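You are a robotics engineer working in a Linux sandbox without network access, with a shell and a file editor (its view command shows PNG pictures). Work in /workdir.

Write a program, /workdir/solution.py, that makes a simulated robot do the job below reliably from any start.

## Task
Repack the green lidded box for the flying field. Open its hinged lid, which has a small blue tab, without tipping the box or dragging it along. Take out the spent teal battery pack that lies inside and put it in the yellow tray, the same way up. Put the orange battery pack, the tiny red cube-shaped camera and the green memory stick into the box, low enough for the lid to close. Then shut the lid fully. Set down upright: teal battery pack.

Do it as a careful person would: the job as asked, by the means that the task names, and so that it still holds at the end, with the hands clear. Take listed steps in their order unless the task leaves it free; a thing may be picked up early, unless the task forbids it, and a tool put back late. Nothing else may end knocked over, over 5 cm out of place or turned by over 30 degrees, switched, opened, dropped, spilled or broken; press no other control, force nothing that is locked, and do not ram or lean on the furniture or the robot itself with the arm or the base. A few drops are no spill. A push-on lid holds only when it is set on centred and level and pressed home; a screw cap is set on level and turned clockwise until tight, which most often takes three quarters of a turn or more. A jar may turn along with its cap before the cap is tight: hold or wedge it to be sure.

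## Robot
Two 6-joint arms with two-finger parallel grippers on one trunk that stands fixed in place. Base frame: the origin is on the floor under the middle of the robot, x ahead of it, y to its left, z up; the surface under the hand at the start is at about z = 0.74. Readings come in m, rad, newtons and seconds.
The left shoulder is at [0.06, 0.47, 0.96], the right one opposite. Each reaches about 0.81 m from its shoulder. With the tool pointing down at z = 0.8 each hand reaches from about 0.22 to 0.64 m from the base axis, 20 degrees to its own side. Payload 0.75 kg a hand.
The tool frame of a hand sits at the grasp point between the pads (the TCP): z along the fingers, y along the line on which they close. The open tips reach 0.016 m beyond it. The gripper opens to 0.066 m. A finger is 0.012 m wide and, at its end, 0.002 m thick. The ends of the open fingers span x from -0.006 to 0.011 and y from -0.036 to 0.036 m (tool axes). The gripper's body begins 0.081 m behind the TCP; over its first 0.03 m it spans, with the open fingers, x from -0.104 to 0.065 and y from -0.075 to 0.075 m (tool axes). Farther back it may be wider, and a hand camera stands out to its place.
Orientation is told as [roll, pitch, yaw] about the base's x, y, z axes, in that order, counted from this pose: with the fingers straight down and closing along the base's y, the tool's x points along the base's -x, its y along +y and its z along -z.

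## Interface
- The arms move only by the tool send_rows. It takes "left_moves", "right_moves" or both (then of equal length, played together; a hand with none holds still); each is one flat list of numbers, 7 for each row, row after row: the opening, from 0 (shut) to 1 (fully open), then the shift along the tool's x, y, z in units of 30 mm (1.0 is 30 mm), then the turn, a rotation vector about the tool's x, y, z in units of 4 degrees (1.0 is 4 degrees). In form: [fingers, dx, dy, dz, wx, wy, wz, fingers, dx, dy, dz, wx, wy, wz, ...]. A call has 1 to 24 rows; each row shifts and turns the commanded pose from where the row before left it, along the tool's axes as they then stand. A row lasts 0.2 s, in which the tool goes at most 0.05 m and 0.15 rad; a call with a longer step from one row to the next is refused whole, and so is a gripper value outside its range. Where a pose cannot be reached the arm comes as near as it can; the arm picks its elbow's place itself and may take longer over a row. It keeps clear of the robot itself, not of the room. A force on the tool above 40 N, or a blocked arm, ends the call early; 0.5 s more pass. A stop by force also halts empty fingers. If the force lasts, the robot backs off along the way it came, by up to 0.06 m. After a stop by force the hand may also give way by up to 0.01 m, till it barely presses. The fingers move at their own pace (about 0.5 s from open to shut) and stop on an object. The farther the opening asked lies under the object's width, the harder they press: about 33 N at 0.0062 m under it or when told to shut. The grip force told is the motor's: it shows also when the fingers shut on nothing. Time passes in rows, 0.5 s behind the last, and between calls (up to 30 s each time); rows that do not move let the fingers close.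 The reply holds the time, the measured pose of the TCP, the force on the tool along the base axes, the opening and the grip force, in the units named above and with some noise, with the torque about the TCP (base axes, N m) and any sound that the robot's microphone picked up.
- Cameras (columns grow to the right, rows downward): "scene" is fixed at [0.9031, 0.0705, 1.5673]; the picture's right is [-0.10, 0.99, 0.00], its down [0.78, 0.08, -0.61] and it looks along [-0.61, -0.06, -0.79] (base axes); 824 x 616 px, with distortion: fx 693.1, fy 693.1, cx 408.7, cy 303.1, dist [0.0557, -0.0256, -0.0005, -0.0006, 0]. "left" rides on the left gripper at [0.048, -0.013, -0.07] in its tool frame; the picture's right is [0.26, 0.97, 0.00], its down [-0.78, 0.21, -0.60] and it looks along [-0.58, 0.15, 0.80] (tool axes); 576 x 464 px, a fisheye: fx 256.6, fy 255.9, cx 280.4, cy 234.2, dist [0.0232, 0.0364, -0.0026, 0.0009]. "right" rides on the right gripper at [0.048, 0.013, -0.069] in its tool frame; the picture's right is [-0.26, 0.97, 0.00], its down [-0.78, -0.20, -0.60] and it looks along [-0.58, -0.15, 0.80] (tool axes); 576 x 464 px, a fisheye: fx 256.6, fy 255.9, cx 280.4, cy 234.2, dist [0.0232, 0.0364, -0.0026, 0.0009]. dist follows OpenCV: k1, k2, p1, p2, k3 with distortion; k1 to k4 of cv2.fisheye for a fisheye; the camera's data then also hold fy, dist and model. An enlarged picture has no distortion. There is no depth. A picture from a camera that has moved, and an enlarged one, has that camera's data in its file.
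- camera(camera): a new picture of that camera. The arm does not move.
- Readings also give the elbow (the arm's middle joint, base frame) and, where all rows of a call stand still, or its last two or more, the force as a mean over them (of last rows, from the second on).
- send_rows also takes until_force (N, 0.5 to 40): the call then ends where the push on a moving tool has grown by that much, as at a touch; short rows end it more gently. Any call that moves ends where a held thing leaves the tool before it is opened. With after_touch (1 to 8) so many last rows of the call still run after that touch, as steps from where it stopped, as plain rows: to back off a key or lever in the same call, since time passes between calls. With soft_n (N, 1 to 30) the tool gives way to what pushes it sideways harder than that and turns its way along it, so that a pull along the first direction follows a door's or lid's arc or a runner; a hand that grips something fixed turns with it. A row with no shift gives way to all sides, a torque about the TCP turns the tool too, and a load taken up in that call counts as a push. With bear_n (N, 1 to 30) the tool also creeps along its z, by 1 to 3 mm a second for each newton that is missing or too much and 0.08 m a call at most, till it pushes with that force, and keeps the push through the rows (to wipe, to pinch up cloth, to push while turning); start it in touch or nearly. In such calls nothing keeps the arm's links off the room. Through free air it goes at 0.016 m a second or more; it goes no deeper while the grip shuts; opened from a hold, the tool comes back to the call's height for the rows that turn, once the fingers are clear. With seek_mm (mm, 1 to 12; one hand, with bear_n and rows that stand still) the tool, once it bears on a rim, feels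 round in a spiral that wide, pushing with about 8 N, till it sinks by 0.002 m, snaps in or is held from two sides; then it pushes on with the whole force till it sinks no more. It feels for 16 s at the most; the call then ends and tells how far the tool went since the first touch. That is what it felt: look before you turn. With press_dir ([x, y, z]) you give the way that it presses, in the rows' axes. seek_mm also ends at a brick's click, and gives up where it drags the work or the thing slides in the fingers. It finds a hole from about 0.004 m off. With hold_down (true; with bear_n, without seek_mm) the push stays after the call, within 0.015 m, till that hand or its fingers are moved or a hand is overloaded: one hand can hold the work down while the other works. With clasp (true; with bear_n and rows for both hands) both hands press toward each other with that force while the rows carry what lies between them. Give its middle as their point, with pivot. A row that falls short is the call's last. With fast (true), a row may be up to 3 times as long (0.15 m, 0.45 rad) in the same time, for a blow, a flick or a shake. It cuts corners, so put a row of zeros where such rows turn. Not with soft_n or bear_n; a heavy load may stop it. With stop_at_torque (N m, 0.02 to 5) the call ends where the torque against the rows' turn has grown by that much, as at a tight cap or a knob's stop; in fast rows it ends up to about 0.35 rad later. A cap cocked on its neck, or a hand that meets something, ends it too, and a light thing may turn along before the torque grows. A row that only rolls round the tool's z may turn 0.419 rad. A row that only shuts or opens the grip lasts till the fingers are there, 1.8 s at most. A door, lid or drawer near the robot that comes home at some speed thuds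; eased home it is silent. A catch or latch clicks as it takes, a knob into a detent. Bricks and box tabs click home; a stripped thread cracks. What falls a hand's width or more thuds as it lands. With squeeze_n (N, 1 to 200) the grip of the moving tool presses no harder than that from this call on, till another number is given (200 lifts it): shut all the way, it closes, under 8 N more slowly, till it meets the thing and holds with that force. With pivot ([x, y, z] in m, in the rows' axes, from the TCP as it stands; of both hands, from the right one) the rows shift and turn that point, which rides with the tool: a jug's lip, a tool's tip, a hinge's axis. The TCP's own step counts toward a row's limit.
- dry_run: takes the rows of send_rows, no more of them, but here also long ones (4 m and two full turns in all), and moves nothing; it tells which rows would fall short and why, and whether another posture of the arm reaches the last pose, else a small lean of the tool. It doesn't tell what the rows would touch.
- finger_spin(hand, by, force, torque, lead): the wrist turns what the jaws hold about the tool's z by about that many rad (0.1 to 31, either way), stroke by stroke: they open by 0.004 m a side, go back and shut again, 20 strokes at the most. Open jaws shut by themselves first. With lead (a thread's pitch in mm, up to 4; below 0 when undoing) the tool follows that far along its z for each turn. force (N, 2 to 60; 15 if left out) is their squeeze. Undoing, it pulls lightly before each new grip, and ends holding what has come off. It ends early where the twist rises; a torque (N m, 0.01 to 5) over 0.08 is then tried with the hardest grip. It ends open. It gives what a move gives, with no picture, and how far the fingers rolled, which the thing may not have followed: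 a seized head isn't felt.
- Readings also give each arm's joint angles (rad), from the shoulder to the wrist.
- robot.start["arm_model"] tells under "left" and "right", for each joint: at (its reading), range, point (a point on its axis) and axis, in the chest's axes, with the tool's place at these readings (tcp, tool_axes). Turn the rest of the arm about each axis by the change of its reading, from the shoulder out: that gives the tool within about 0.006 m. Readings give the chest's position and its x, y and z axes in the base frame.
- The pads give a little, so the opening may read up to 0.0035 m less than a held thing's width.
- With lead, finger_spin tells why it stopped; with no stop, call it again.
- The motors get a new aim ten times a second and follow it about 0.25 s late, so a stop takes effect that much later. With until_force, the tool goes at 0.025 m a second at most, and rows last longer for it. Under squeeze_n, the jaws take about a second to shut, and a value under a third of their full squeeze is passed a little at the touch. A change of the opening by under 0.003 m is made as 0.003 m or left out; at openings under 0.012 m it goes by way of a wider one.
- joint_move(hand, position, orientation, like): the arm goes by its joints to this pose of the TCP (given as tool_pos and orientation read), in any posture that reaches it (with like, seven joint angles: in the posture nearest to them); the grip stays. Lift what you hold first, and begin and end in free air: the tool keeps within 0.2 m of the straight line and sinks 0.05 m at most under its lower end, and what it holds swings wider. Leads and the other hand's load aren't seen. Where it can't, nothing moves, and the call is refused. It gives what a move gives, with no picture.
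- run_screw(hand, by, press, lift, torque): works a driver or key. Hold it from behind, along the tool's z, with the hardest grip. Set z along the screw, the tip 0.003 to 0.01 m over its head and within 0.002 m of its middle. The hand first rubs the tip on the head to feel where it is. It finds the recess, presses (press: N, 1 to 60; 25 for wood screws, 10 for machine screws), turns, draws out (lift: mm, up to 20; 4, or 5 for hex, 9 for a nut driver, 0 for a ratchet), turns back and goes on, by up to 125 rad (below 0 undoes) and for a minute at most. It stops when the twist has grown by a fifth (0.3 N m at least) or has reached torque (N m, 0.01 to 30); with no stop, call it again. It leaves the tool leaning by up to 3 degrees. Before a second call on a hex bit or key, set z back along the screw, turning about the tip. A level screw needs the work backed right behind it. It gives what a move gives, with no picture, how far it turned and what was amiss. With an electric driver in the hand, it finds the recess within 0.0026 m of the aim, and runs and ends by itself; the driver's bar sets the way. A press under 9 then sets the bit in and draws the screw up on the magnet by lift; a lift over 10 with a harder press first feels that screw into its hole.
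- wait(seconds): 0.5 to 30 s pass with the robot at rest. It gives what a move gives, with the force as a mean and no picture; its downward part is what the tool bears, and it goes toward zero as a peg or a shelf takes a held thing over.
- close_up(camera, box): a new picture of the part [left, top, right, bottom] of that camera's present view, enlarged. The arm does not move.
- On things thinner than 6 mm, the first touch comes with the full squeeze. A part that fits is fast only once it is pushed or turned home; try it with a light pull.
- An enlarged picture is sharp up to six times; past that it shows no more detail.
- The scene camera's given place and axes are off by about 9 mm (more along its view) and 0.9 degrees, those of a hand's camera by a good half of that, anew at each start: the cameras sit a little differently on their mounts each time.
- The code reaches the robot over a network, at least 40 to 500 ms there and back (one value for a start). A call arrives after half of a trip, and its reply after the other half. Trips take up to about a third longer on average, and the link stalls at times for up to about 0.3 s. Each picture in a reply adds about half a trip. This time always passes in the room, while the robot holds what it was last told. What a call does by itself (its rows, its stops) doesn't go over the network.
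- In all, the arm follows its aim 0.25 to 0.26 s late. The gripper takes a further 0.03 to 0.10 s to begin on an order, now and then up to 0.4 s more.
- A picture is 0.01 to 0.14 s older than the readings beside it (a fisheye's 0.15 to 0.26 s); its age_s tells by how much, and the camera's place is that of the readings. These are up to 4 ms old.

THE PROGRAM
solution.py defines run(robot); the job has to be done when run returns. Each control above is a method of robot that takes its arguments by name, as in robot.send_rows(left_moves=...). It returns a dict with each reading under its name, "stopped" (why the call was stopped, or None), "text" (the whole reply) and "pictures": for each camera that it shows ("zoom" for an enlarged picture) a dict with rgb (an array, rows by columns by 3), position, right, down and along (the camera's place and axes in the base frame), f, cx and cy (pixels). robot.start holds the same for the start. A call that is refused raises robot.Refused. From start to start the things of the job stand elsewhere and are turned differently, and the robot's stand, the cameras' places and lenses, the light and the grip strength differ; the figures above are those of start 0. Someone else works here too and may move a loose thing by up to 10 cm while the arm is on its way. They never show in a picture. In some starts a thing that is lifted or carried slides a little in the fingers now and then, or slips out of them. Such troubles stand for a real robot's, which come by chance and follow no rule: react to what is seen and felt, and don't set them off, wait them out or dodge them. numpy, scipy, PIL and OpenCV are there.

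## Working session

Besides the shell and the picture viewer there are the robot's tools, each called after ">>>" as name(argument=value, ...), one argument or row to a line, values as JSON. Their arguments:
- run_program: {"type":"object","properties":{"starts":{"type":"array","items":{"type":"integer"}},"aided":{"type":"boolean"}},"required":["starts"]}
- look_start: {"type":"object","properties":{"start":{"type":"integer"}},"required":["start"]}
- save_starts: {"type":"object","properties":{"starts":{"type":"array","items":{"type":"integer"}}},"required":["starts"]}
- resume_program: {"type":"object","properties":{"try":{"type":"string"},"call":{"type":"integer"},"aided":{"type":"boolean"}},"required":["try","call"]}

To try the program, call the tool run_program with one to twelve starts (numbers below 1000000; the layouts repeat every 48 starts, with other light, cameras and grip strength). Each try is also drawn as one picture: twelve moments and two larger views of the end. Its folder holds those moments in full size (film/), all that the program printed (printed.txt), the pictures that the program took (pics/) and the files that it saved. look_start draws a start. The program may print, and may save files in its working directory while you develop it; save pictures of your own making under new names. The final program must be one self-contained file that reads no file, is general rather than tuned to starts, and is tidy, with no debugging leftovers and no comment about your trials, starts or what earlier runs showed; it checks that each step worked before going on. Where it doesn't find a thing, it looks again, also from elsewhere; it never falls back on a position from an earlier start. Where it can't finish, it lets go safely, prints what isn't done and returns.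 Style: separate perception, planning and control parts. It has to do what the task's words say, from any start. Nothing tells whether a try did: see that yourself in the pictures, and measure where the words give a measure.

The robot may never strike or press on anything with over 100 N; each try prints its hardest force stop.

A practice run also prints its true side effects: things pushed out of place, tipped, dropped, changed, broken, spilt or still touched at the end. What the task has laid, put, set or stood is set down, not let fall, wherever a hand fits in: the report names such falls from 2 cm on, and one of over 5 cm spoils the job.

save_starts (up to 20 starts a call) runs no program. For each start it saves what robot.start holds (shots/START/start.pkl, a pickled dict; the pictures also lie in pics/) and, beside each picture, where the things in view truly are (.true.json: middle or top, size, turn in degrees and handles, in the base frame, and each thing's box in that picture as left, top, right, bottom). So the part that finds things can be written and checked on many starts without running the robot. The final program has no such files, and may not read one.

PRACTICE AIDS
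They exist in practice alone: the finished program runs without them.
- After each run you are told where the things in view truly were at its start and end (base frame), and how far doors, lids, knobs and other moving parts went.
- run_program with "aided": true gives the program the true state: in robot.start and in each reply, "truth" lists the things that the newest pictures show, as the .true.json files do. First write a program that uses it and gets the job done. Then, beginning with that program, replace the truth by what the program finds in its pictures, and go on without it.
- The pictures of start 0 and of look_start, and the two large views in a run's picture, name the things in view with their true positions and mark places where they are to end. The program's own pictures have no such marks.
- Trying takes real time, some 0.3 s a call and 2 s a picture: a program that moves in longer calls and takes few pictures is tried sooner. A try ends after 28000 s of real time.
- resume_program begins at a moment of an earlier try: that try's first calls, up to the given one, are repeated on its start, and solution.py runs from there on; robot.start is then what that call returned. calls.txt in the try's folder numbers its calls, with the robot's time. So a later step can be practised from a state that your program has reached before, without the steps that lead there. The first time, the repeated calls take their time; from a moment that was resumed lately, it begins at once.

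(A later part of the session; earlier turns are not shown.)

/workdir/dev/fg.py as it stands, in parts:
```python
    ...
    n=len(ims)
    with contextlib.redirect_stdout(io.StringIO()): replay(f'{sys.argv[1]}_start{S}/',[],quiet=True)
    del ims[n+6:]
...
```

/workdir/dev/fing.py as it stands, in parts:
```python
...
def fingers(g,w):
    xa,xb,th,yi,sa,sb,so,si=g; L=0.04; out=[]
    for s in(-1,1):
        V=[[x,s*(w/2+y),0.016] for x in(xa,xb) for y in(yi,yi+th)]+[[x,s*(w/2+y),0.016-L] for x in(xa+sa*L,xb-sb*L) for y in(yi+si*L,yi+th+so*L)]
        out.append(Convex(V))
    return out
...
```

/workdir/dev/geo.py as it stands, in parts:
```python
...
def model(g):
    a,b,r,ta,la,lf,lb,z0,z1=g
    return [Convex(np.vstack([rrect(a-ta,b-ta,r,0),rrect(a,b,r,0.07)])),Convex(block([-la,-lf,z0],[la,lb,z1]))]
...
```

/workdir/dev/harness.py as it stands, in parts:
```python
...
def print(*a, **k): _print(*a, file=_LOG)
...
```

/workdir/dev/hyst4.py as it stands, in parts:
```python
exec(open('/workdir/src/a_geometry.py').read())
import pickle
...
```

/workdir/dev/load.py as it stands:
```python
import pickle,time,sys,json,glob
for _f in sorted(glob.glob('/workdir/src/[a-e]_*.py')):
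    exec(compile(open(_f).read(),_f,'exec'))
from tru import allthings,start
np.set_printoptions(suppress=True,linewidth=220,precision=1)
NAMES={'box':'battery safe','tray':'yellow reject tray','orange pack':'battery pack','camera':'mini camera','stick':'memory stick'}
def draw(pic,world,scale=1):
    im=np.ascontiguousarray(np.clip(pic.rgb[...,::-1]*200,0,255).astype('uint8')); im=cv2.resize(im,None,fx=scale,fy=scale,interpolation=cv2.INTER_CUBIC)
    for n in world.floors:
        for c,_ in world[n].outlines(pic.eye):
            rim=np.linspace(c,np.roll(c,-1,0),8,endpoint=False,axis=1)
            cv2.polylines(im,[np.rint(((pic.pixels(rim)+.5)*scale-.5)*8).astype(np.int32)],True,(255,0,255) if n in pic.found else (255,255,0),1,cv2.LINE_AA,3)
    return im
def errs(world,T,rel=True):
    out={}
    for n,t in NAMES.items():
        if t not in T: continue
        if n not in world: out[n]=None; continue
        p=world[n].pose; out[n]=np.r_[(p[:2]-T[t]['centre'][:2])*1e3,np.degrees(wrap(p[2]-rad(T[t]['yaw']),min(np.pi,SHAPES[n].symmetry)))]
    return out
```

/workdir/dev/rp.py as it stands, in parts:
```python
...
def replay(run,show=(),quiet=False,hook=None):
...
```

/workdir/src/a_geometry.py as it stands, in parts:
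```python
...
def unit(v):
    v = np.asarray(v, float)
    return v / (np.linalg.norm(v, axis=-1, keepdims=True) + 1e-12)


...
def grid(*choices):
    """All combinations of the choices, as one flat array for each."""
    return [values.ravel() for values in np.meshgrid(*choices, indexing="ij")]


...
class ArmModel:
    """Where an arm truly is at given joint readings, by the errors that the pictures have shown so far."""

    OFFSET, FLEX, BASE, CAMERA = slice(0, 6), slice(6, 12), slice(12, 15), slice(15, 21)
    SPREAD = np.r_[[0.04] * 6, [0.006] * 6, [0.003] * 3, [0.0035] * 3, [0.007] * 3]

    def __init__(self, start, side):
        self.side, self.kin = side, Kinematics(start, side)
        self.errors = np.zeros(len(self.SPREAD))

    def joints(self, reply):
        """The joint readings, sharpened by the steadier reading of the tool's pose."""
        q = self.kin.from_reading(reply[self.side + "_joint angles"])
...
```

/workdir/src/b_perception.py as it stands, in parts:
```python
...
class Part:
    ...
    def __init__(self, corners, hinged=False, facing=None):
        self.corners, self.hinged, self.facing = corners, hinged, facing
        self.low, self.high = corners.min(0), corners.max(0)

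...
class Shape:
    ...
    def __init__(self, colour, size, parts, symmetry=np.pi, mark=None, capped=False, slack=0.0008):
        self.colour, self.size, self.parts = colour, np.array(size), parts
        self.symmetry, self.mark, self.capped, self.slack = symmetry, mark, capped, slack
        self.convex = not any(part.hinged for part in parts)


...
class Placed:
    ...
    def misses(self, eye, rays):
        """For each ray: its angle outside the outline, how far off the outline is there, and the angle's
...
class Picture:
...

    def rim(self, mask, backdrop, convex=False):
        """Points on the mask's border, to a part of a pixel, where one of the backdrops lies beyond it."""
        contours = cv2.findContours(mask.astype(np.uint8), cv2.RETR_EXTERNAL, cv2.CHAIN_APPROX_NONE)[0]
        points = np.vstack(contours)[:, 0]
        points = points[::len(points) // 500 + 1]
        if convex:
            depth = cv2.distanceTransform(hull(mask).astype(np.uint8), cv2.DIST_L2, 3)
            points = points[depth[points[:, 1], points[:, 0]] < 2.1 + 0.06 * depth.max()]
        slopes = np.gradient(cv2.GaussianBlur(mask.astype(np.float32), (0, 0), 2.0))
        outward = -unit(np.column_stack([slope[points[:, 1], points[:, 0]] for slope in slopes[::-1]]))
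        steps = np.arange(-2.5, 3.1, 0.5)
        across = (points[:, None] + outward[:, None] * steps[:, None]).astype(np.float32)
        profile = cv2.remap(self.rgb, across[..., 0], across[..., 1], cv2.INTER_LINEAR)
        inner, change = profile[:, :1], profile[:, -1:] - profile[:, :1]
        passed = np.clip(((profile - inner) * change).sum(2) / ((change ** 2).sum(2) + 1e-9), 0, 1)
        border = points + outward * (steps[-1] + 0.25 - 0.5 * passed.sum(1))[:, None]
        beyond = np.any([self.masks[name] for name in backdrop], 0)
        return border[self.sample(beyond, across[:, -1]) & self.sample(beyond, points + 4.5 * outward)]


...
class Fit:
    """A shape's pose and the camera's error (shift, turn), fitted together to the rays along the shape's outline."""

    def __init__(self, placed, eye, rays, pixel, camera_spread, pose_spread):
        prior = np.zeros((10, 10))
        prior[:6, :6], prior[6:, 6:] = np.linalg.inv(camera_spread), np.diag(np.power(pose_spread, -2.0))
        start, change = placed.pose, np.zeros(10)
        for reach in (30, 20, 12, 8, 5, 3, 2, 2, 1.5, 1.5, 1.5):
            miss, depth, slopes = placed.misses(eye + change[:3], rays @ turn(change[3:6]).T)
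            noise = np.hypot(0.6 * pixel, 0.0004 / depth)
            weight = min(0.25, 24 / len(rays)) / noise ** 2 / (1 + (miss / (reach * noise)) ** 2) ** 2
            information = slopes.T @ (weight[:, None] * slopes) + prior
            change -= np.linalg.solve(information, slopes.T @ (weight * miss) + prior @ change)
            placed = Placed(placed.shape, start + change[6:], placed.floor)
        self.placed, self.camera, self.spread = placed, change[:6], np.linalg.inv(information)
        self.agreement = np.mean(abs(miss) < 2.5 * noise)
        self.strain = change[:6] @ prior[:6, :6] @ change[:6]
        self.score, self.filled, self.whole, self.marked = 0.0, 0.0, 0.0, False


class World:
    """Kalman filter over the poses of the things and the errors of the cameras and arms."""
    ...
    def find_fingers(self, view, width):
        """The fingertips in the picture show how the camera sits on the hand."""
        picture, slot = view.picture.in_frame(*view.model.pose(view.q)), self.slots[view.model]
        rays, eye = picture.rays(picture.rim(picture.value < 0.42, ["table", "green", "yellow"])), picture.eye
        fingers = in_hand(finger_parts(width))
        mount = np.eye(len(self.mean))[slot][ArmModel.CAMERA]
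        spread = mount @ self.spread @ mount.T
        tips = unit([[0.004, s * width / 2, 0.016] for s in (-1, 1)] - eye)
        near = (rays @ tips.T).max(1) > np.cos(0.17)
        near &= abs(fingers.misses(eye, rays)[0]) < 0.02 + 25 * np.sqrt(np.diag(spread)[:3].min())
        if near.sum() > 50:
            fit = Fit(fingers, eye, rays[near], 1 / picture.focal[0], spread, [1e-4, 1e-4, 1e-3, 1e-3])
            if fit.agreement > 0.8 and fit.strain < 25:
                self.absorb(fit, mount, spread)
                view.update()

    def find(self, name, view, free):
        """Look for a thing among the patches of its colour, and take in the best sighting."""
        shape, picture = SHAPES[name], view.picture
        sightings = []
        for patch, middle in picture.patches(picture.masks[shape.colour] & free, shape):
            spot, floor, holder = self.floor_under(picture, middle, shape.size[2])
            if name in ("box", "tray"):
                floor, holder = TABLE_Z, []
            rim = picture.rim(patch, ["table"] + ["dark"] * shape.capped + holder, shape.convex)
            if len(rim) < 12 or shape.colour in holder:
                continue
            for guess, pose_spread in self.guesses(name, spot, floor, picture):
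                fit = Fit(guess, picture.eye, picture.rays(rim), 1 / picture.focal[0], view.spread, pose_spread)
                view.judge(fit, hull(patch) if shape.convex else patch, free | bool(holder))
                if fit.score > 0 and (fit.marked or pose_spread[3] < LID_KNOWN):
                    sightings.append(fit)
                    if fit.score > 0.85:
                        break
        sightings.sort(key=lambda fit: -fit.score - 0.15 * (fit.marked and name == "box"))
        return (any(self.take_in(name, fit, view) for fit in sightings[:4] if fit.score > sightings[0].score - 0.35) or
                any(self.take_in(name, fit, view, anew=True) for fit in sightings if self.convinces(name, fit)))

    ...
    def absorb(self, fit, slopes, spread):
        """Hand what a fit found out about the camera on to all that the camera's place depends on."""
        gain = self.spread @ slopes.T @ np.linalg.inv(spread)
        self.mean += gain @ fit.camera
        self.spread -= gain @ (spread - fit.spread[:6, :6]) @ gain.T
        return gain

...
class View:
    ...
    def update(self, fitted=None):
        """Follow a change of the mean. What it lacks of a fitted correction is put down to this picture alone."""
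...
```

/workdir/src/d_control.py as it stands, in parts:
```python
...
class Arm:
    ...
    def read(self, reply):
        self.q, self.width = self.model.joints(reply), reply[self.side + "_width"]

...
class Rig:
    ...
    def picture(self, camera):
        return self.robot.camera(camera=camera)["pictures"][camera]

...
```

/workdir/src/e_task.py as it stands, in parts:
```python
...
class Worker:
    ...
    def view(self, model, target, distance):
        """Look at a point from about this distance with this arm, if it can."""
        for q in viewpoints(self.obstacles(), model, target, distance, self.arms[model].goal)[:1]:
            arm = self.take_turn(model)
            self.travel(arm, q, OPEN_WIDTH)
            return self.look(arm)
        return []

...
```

View /workdir/v/a.png

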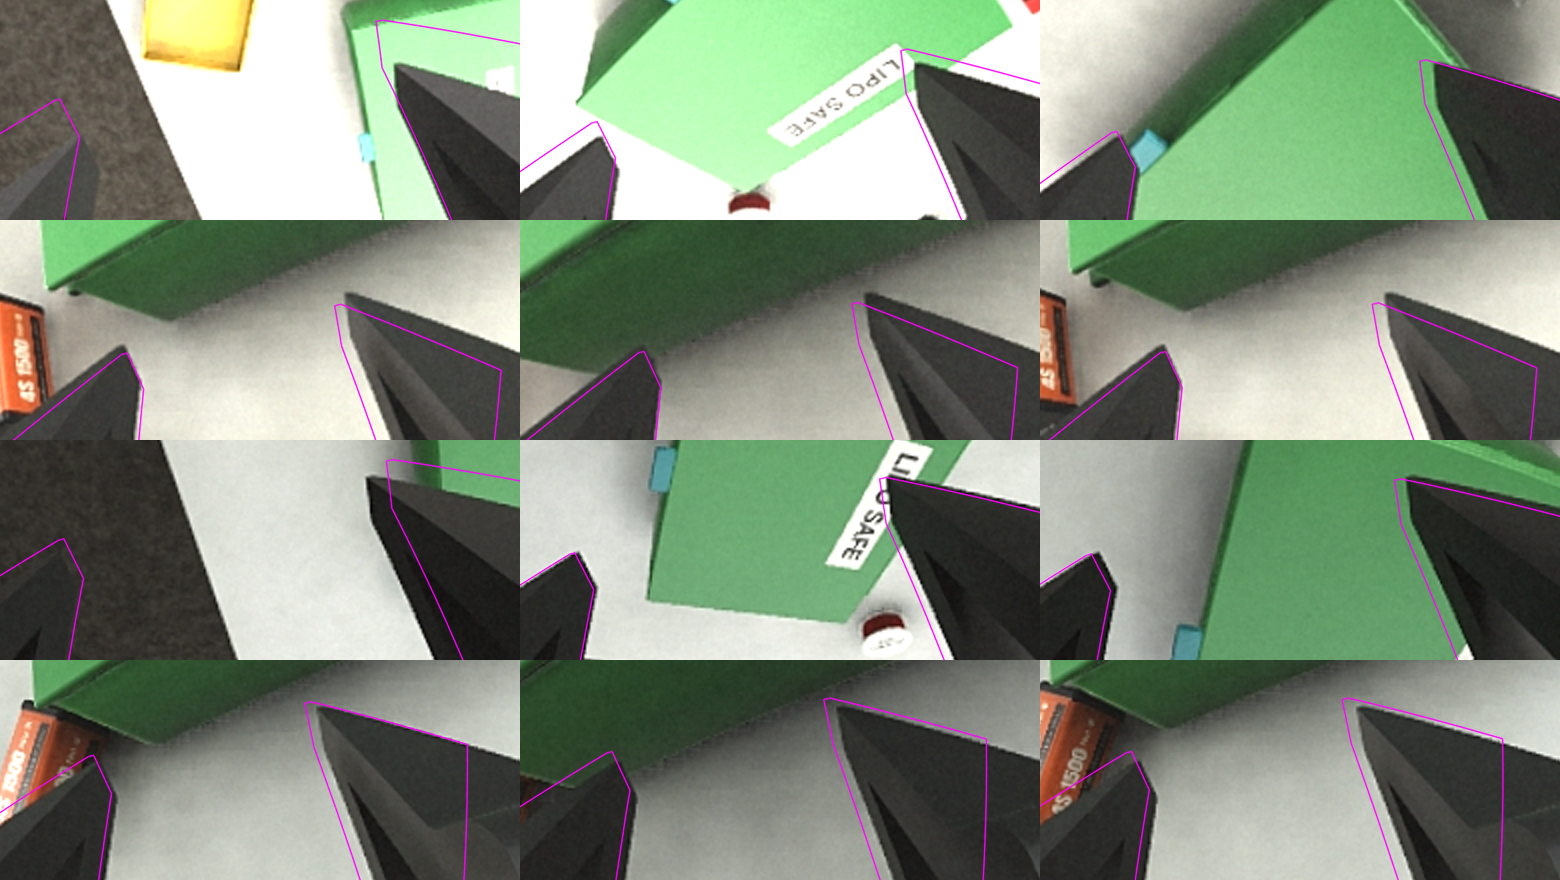

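```bash
cd /workdir && python - <<'EOF'
p='src/b_perception.py'; s=open(p).read()
s=s.replace("    def rim(self, mask, backdrop, convex=False):","    def rim(self, mask, backdrop, convex=False, most=500):")
s=s.replace("points = points[::len(points) // 500 + 1]","points = points[::len(points) // most + 1]")
s=s.replace('''        rays, eye = picture.rays(picture.rim(picture.value < 0.42, ["table", "green", "yellow"])), picture.eye
''','''        rim = picture.rim(picture.value < 0.42, ["table", "green", "yellow"], most=20000)
        rays, eye = picture.rays(rim), picture.eye
''')
open(p,'w').write(s)
p='src/a_geometry.py'; s=open(p).read()
s=s.replace("[0.0035] * 3, [0.007] * 3]","[0.0045] * 3, [0.007] * 3]")
open(p,'w').write(s)
EOF
cd dev; export OMP_NUM_THREADS=1; timeout 570 python fg.py 032 6 24 2>&1 | cut -c1-170
```

```text
6 w66.0 ['n196 a0.29 s5 [-8.4  3.7 -3.2 -0.  -0.1 -0. ]'] [ 1.1  2.8 -4.6  0.   0.   0.1]
6 w66.0 ['n161 a0.18 s4 [-0.7 -1.3 -7.4  0.1 -0.1 -0.1]'] [ 9.3  1.8 -5.9  0.   0.   0.1]
6 w66.0 ['n214 a0.65 s2 [ 0.3 -1.7  3.7 -0.2  0.  -0. ]'] [11.6  2.9 -4.2  0.1 -0.2  0. ]
6 w46.0 ['n223 a0.80 s6 [-3.3 -2.9  4.  -0.2  0.1  0. ]'] [13.4  1.7 -5.5 -0.2 -0.3  0.1]
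6 w46.0 ['n176 a0.84 s24 [-4.5 -1.5  3.9  0.1  0.1 -0. ]'] [ 9.   0.3 -1.7 -0.  -0.2  0.1]
6 w46.0 ['n184 a1.00 s2 [-0.4 -0.1  1.1 -0.   0.   0.1]'] [ 8.6  0.2 -0.7 -0.1 -0.2  0.2]
6 w46.0 ['n191 a0.96 s1 [-0.1 -0.1  0.4  0.  -0.  -0. ]'] [ 8.6  0.2 -0.4 -0.1 -0.2  0.1]
6 w46.0 ['n188 a0.88 s0 [-0.  -0.   0.1  0.  -0.  -0. ]'] [ 8.6  0.2 -0.2 -0.1 -0.2  0.1]
6 w46.0 ['n188 a1.00 s0 [-0.1 -0.1  0.1 -0.   0.  -0. ]'] [ 8.6  0.2 -0.1 -0.  -0.3  0.2]
24 w65.9 ['n183 a0.58 s2 [ 1.6  5.4 -0.6 -0.1  0.  -0. ]'] [-0.2  1.8 -2.   0.   0.  -0. ]
24 w65.9 ['n147 a1.00 s1 [ 2.7  1.  -1.4 -0.1  0.   0.1]'] [ 3.   4.4 -3.6 -0.1  0.1  0.1]
24 w65.9 ['n190 a1.00 s1 [ 0.1 -0.2 -0.1 -0.  -0.   0. ]'] [ 3.1  4.4 -3.7 -0.   0.1  0.2]
24 w46.1 ['n165 a0.88 s1 [ 0.   0.2  0.1  0.1 -0.  -0. ]'] [ 2.9  4.8 -3.7  0.1  0.2  0.2]
24 w46.1 ['n156 a0.90 s0 [ 0.  0.  0.  0. -0. -0.]'] [ 2.9  5.  -3.6  0.3  0.2  0.2]
24 w46.1 ['n155 a0.97 s1 [ 0.  -0.1  0.  -0.   0.  -0.1]'] [ 3.   5.  -3.6  0.3  0.1  0.2]
24 w46.1 ['n54 a0.83 s0 [ 0. -0.  0.  0.  0. -0.]'] [ 3.   5.  -3.6  0.3  0.1  0.2]
24 w46.1 ['n157 a0.91 s0 [ 0. -0.  0. -0. -0. -0.]'] [ 3.   5.  -3.6  0.3  0.2  0.2]
24 w46.1 ['n201 a0.95 s0 [-0.   0.   0.1 -0.   0.   0. ]'] [ 3.   5.  -3.5  0.3  0.1  0.2]
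```

View /workdir/v/a.png

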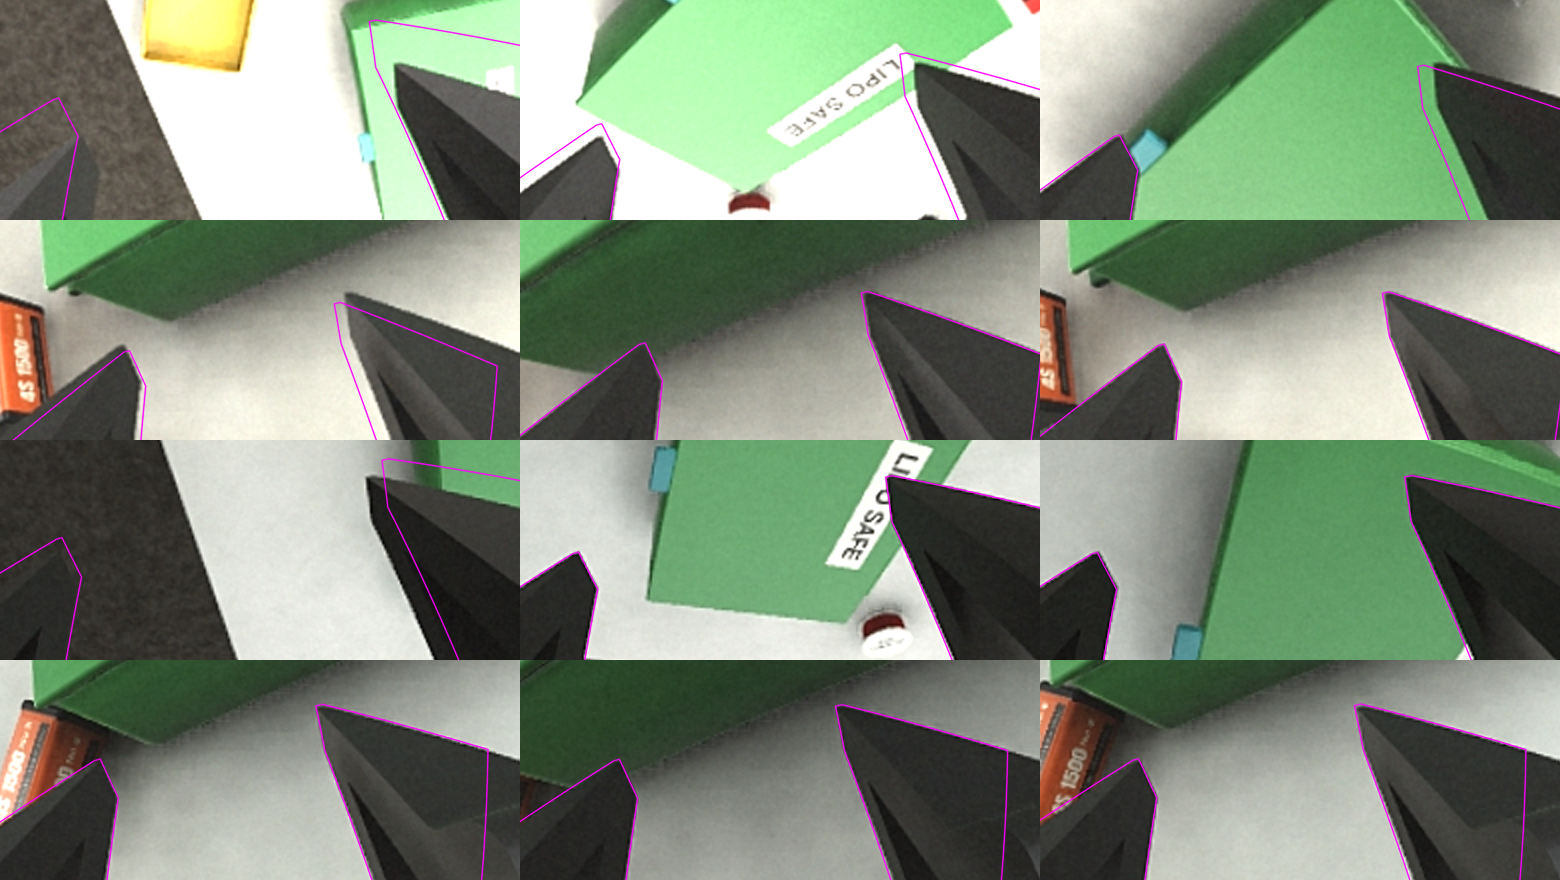

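```bash
cd /workdir && python - <<'EOF'
p='src/b_perception.py'; s=open(p).read()
old=s[s.index("        tips = unit([[0.004, s * width / 2"):s.index("    def find(self, name, view, free)")]
new='''        tips = np.array([[0.004, s * width / 2, 0.016] for s in (-1, 1)])

        def along_fingers(shift, reach):
            near = rays[(rays @ unit(tips - eye - shift).T).max(1) > np.cos(0.17)]
            return near[abs(fingers.misses(eye + shift, near)[0]) < reach]

        steps = np.arange(-0.014, 0.0141, 0.002)
        shifts = np.column_stack(grid(steps, steps, [0.0])) @ picture.axes.T
        shifts = shifts[np.einsum("ij,jk,ik->i", shifts, np.linalg.inv(spread[:3, :3]), shifts) < 16]
        shift = max(shifts, key=lambda shift: len(along_fingers(shift, 0.014)))
        rays = along_fingers(shift, 0.035)
        if len(rays) > 60:
            fit = Fit(fingers, eye, rays, 1 / picture.focal[0], spread, [1e-4, 1e-4, 1e-3, 1e-3], shift)
            if fit.agreement > 0.8 and fit.strain < 25:
                self.absorb(fit, mount, spread)
                view.update()

'''
s=s.replace(old,new)
s=s.replace("    def __init__(self, placed, eye, rays, pixel, camera_spread, pose_spread):","    def __init__(self, placed, eye, rays, pixel, camera_spread, pose_spread, first_shift=np.zeros(3)):")
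s=s.replace("start, change = placed.pose, np.zeros(10)","start, change = placed.pose, np.r_[first_shift, np.zeros(7)]")
open(p,'w').write(s)
EOF
cd dev; export OMP_NUM_THREADS=1; cat > fg2.py <<'EOF'
import rp,sys,io,contextlib
from rp import *
L={}
oF=Fit.__init__
def fi(self,placed,*a):
    oF(self,placed,*a)
    if placed.shape.colour=='dark': L['cur']='%d/%.1f/%.0f'%(len(a[1]),self.agreement,self.strain)
Fit.__init__=fi
oo=World.observe
def observe(self,data,model=None,q=None,width=None,held=None):
    L['cur']='-'; pic=oo(self,data,model,q,width,held)
    if model: L.setdefault(model.side,[]).append(L['cur']); L[model.side+'e']=(model.errors[15:18]*1e3).round(1)
    return pic
World.observe=observe
def sh(self,*a): L.setdefault('E',[]).append(round(osh(self,*a)*1e3,1))
osh=World.seam_height; World.seam_height=sh
for S in sys.argv[2:]:
    L.clear()
    with contextlib.redirect_stdout(io.StringIO()): replay(f'{sys.argv[1]}_start{S}/',[],quiet=True)
    print(S,'R',*L['right'][:5],L['righte'],'L',*L['left'][:5],L['lefte'],L.get('E'))
EOF
(timeout 570 python fg2.py 032 1 2 6 7 8 9 & timeout 570 python fg2.py 032 10 17 24 25 28 37; wait) 2>&1 | cut -c1-220
```

```text
1 R 133/0.9/3 130/0.9/4 130/1.0/1 127/0.8/1 135/0.8/0 [-3.7 -3.3 -6.7] L 182/0.9/2 192/1.0/1 233/0.8/1 138/0.7/1 145/0.5/1 [-5.7  0.8  3.1] [np.float64(65.0)]
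2 R 146/0.8/0 163/1.0/10 146/0.9/5 208/0.9/1 215/0.8/1 [-1.8  0.2  4.8] L 200/0.8/2 190/1.0/1 183/1.0/1 216/0.4/0 128/0.2/0 [ 0.5 -3.1 -5.3] [np.float64(72.1)]
6 R 98/1.0/3 183/1.0/1 181/0.9/1 189/1.0/2 167/0.9/1 [ 9.   0.1 -0.2] L 218/0.9/1 189/1.0/1 154/1.0/1 211/0.7/1 87/0.9/0 [ 0.9 -0.7  0.6] [np.float64(76.3), np.float64(74.3)]
7 R 159/0.7/5 123/0.9/6 166/0.8/6 193/1.0/1 196/0.9/1 [-1.4 -5.7  9.3] L 137/1.0/6 189/1.0/4 198/1.0/2 110/0.5/0 74/0.6/2 [-1.2 -0.8 11.2] [np.float64(75.4)]
8 R 153/0.6/0 102/0.9/3 179/1.0/7 80/0.7/1 156/0.9/1 [-2.3 -0.9  2.6] L 174/0.8/1 191/1.0/2 155/1.0/2 153/0.8/1 149/0.7/0 [-0.3 -2.3  5.2] [np.float64(73.1)]
9 R 162/0.8/0 191/1.0/1 194/1.0/0 181/0.9/0 255/0.8/0 [-1.5 -1.1  2.2] L 193/0.9/2 190/1.0/0 116/0.9/0 169/0.5/0 119/0.2/0 [-0.1 -2.4 -4.1] [np.float64(72.9)]
10 R 129/0.8/0 155/1.0/1 190/1.0/0 203/0.9/2 160/0.9/0 [ 1.7  1.  -2.7] L 187/0.9/1 192/1.0/1 160/1.0/0 181/0.7/1 93/0.6/2 [-0.9 -3.2  2.2] [np.float64(71.4)]
17 R 105/0.9/2 175/1.0/2 182/0.8/0 202/0.8/1 157/0.9/1 [-4.9 -5.1  2.8] L 115/0.9/0 126/0.7/2 160/0.9/6 151/0.5/1 112/0.7/2 [-2.9  0.9  0.6] [np.float64(71.3)]
24 R 107/0.9/2 164/1.0/2 189/1.0/2 166/0.9/0 161/0.9/0 [ 3.1  5.1 -3.9] L 219/0.8/0 201/1.0/2 156/1.0/1 128/0.6/1 94/0.6/0 [-0.1 -1.7  2. ] [np.float64(71.1), np.float64(70.9)]
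25 R 95/0.9/3 167/1.0/3 191/0.9/2 149/0.8/1 169/0.7/0 [-9.2  0.3  4.2] L 165/0.9/2 190/0.9/1 155/1.0/1 169/0.9/1 198/0.7/0 [ 3.  -2.6  4.1] [np.float64(72.8)]
28 R 149/0.7/1 128/1.0/6 195/1.0/1 196/1.0/2 204/0.9/1 [-5.1 -2.2  8.3] L 170/0.7/4 152/0.9/5 168/1.0/1 95/0.8/4 166/0.2/0 [ 9.5  3.5 -8.4] [np.float64(72.7), np.float64(74.2)]
37 R 105/0.8/1 166/0.7/11 114/0.7/15 209/0.5/7 129/0.8/1 [ 1.  -0.5 -8.8] L 162/0.8/4 150/0.9/3 114/1.0/1 120/0.7/2 96/0.2/0 [-1.7  4.6  5.8] [np.float64(68.4)]
```

```bash
cd /workdir && grep -E "catch|clamp" runs/032_start2/log.txt | head -24 | cut -c1-150; grep -E "catch" runs/031_start2/log.txt | head -10 | cut -c1-170
```

```text
[35] catch 62.1 [-51.1 -82.2  61.1] 47.2 [-38.7  83.6  58.4] | F [-17. -10.   6.] [-14.  12.   5.] box [0. 0. 0.] y0 t0 lid -0.0
[35] clamp 8 0.0 | box [0. 0. 0.] y0 t0 lid -0.0
[36] catch 62.1 [-51.3 -82.   61.9] 48.1 [-38.6  83.4  58.5] | F [-12. -14.   0.] [ 5.  9. -1.] box [0. 0. 0.] y0 t0 lid -0.0
[36] clamp 16 0.0 | box [0. 0. 0.] y0 t0 lid -0.0
[37] catch 62.1 [-51.6 -81.9  62.1] 48.7 [-38.5  83.3  58.8] | F [  5. -16.   0.] [-2. 19. -2.] box [0. 0. 0.] y0 t0 lid -0.0
[39] catch 65.10000000000001 [-51.6 -82.   62.2] 48.2 [-38.6  83.3  59.1] | F [ 13. -12.  -9.] [-3. 19. -2.] box [0. 0. 0.] y0 t0 lid -0.0
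[40] catch 66.60000000000001 [-51.8 -82.   62.3] 48.3 [-38.5  83.2  59.3] | F [ 15. -10.  -8.] [-1. 19. -2.] box [0. 0. 0.] y0 t0 lid -0.0
[41] catch 68.1 [-51.9 -82.1  62.4] 48.4 [-38.3  83.2  59.4] | F [16. -8. -9.] [-1. 19. -1.] box [0. 0. 0.] y0 t0 lid -0.0
[42] catch 69.6 [-52.  -82.4  62.4] 48.4 [-38.2  83.2  59.5] | F [ 17.  -9. -10.] [-2. 18. -1.] box [0. 0. 0.] y0 t0 lid -0.0
[43] catch 71.1 [-52.2 -82.4  62.6] 48.6 [-38.2  83.   59.6] | F [ 17.  -9. -10.] [-1. 18. -1.] box [0. 0. 0.] y0 t0 lid -0.0
[44] catch 72.6 [-52.7 -82.3  62.7] 48.5 [-38.2  83.1  59.7] | F [ 16. -10.  -9.] [-1. 18. -2.] box [0. 0. 0.] y0 t0 lid -0.0
[45] catch 74.1 [-52.9 -82.4  63.3] 48.9 [-38.2  83.   59.8] | F [ 12. -12. -12.] [-0. 18. -1.] box [0. 0. 0.] y0 t0 lid -0.0
[46] catch 75.6 [-53.1 -82.5  63.4] 49.0 [-38.2  83.   59.9] | F [ 12. -12. -10.] [-0. 18. -1.] box [ 0. -1.  0.] y0 t0 lid -0.0
[47] catch 77.10000000000001 [-53.2 -82.4  64.7] 50.5 [-38.1  83.   60. ] | F [ 16.  -8. -11.] [-1. 18. -2.] box [ 0. -1.  0.] y0 t0 lid -0.0
[48] catch 78.60000000000001 [-52.9 -82.4  66.3] 52.1 [-38.  83.  60.] | F [ 15.  -9. -10.] [ 0. 18. -1.] box [ 0. -1.  0.] y0 t0 lid -0.0
[49] catch 80.10000000000001 [-53.8 -82.4  67. ] 52.7 [-38.   83.   60.1] | F [ 14. -10. -10.] [-0. 18. -1.] box [ 0. -1.  0.] y0 t0 lid -0.0
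[50] catch 81.60000000000001 [-53.9 -82.4  68.7] 54.5 [-37.9  83.   60.2] | F [ 19.  -8. -11.] [ 0. 17. -1.] box [ 0. -1.  0.] y0 t0 lid -0.0
[51] catch 83.1 [-53.9 -82.2  70.4] 56.2 [-38.1  82.7  60.3] | F [ 19.  -9. -12.] [ 0. 17. -2.] box [ 0. -1.  0.] y0 t0 lid 0.1
[51] clamp 25.0 6 | box [ 0. -1.  0.] y0 t0 lid 0.1
[52] catch 70.5 [-53.4 -82.   69.8] 56.5 [-38.1  82.6  60.4] | F [  9. -24.   4.] [ 2. 25.  0.] box [ 0. -1.  0.] y0 t0 lid 0.1
[53] catch 70.5 [-51.3 -82.   69.5] 57.2 [-38.1  82.6  60.5] | F [ 17. -22.   4.] [ 2. 27. -0.] box [ 0. -1.  0.] y0 t0 lid 0.0
[54] catch 70.5 [-49.1 -82.3  69.6] 58.9 [-38.   82.5  60.6] | F [ 18. -18.   1.] [ 3. 25.  1.] box [ 0. -1.  0.] y0 t0 lid 0.0
[55] catch 70.5 [-48.  -82.4  69.5] 60.0 [-38.   82.5  60.6] | F [ 18. -19.   0.] [ 2. 26.  0.] box [ 0. -1.  0.] y0 t0 lid 0.0
[56] catch 70.5 [-47.9 -82.3  69.6] 61.2 [-38.   82.5  60.7] | F [ 17. -20.   2.] [ 2. 27. -0.] box [ 0. -1.  0.] y0 t0 lid 0.1
[34] catch 0 0 62.0 0.0 [-51.3 -82.2  61.2] [ -5.5 -84.7  47.1] [-40.5  81.9  59. ] -0.3 | F [-16. -10.   6.] [-14.  11.   5.] box [0. 0. 0.] y0 t0 lid -0.0
[35] catch 8 0 62.0 0.0 [-51.  -82.   61.9] [ -5.2 -84.5  47.9] [-39.3  81.5  59.9] -1.0 | F [  2. -11.  -8.] [ 5.  7. -9.] box [0. 0. 0.] y0 t0 lid -0.0
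[36] catch 16 0 62.0 0.0 [-51.1 -82.   62.4] [ -5.2 -84.4  48.4] [-39.5  81.5  60.4] -1.0 | F [  9. -16.  -8.] [ 0. 18. -8.] box [0. 0. 0.] y0 t0 lid -0.0
[37] catch 16 0 67.0 0.0 [-52.6 -82.1  62.1] [ -6.8 -84.3  47.9] [-38.6  81.2  60.8] -0.8 | F [ 19.  -8. -10.] [-2. 20.  4.] box [0. 0. 0.] y0 t0 lid -0.0
[38] catch 16 0 69.0 0.0 [-52.8 -82.1  63.4] [ -7.  -84.4  49.2] [-38.5  81.2  60.7] -0.3 | F [ 17.  -9. -11.] [-2. 21.  3.] box [0. 0. 0.] y0 t0 lid -0.0
[39] catch 16 0 71.0 0.0 [-52.5 -82.1  64.9] [ -6.7 -84.4  50.7] [-38.3  81.2  60.7] 0.1 | F [ 18.  -9. -12.] [-3. 21.  5.] box [0. 0. 0.] y0 t0 lid -0.0
[40] catch 16 0 73.0 0.0 [-52.4 -82.2  67.1] [ -6.6 -84.6  53. ] [-38.2  81.2  60.6] 0.5 | F [ 17. -10. -11.] [-3. 21.  5.] box [0. 0. 0.] y0 t0 lid -0.0
[41] catch 16 0 75.0 0.0 [-52.8 -81.8  70. ] [ -7.  -84.2  55.8] [-37.7  81.   60.7] 0.9 | F [ 17.  -9. -11.] [-4. 22.  6.] box [0. 0. 0.] y0 t0 lid 0.1
[42] catch 16 0 77.0 0.0 [-53.5 -82.   70. ] [ -7.8 -84.5  55.6] [-37.7  80.9  60.7] 1.3 | F [ 13. -12. -10.] [-4. 21.  5.] box [0. 0. 0.] y0 t0 lid 0.1
[43] catch 20 3 70.0 0.0 [-54.5 -82.1  69.7] [ -8.5 -83.7  56.1] [-37.6  80.6  60.9] 1.8 | F [ -7. -28.   8.] [-2. 24.  5.] box [ 0. -1.  0.] y0 t0 lid 0.1
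```

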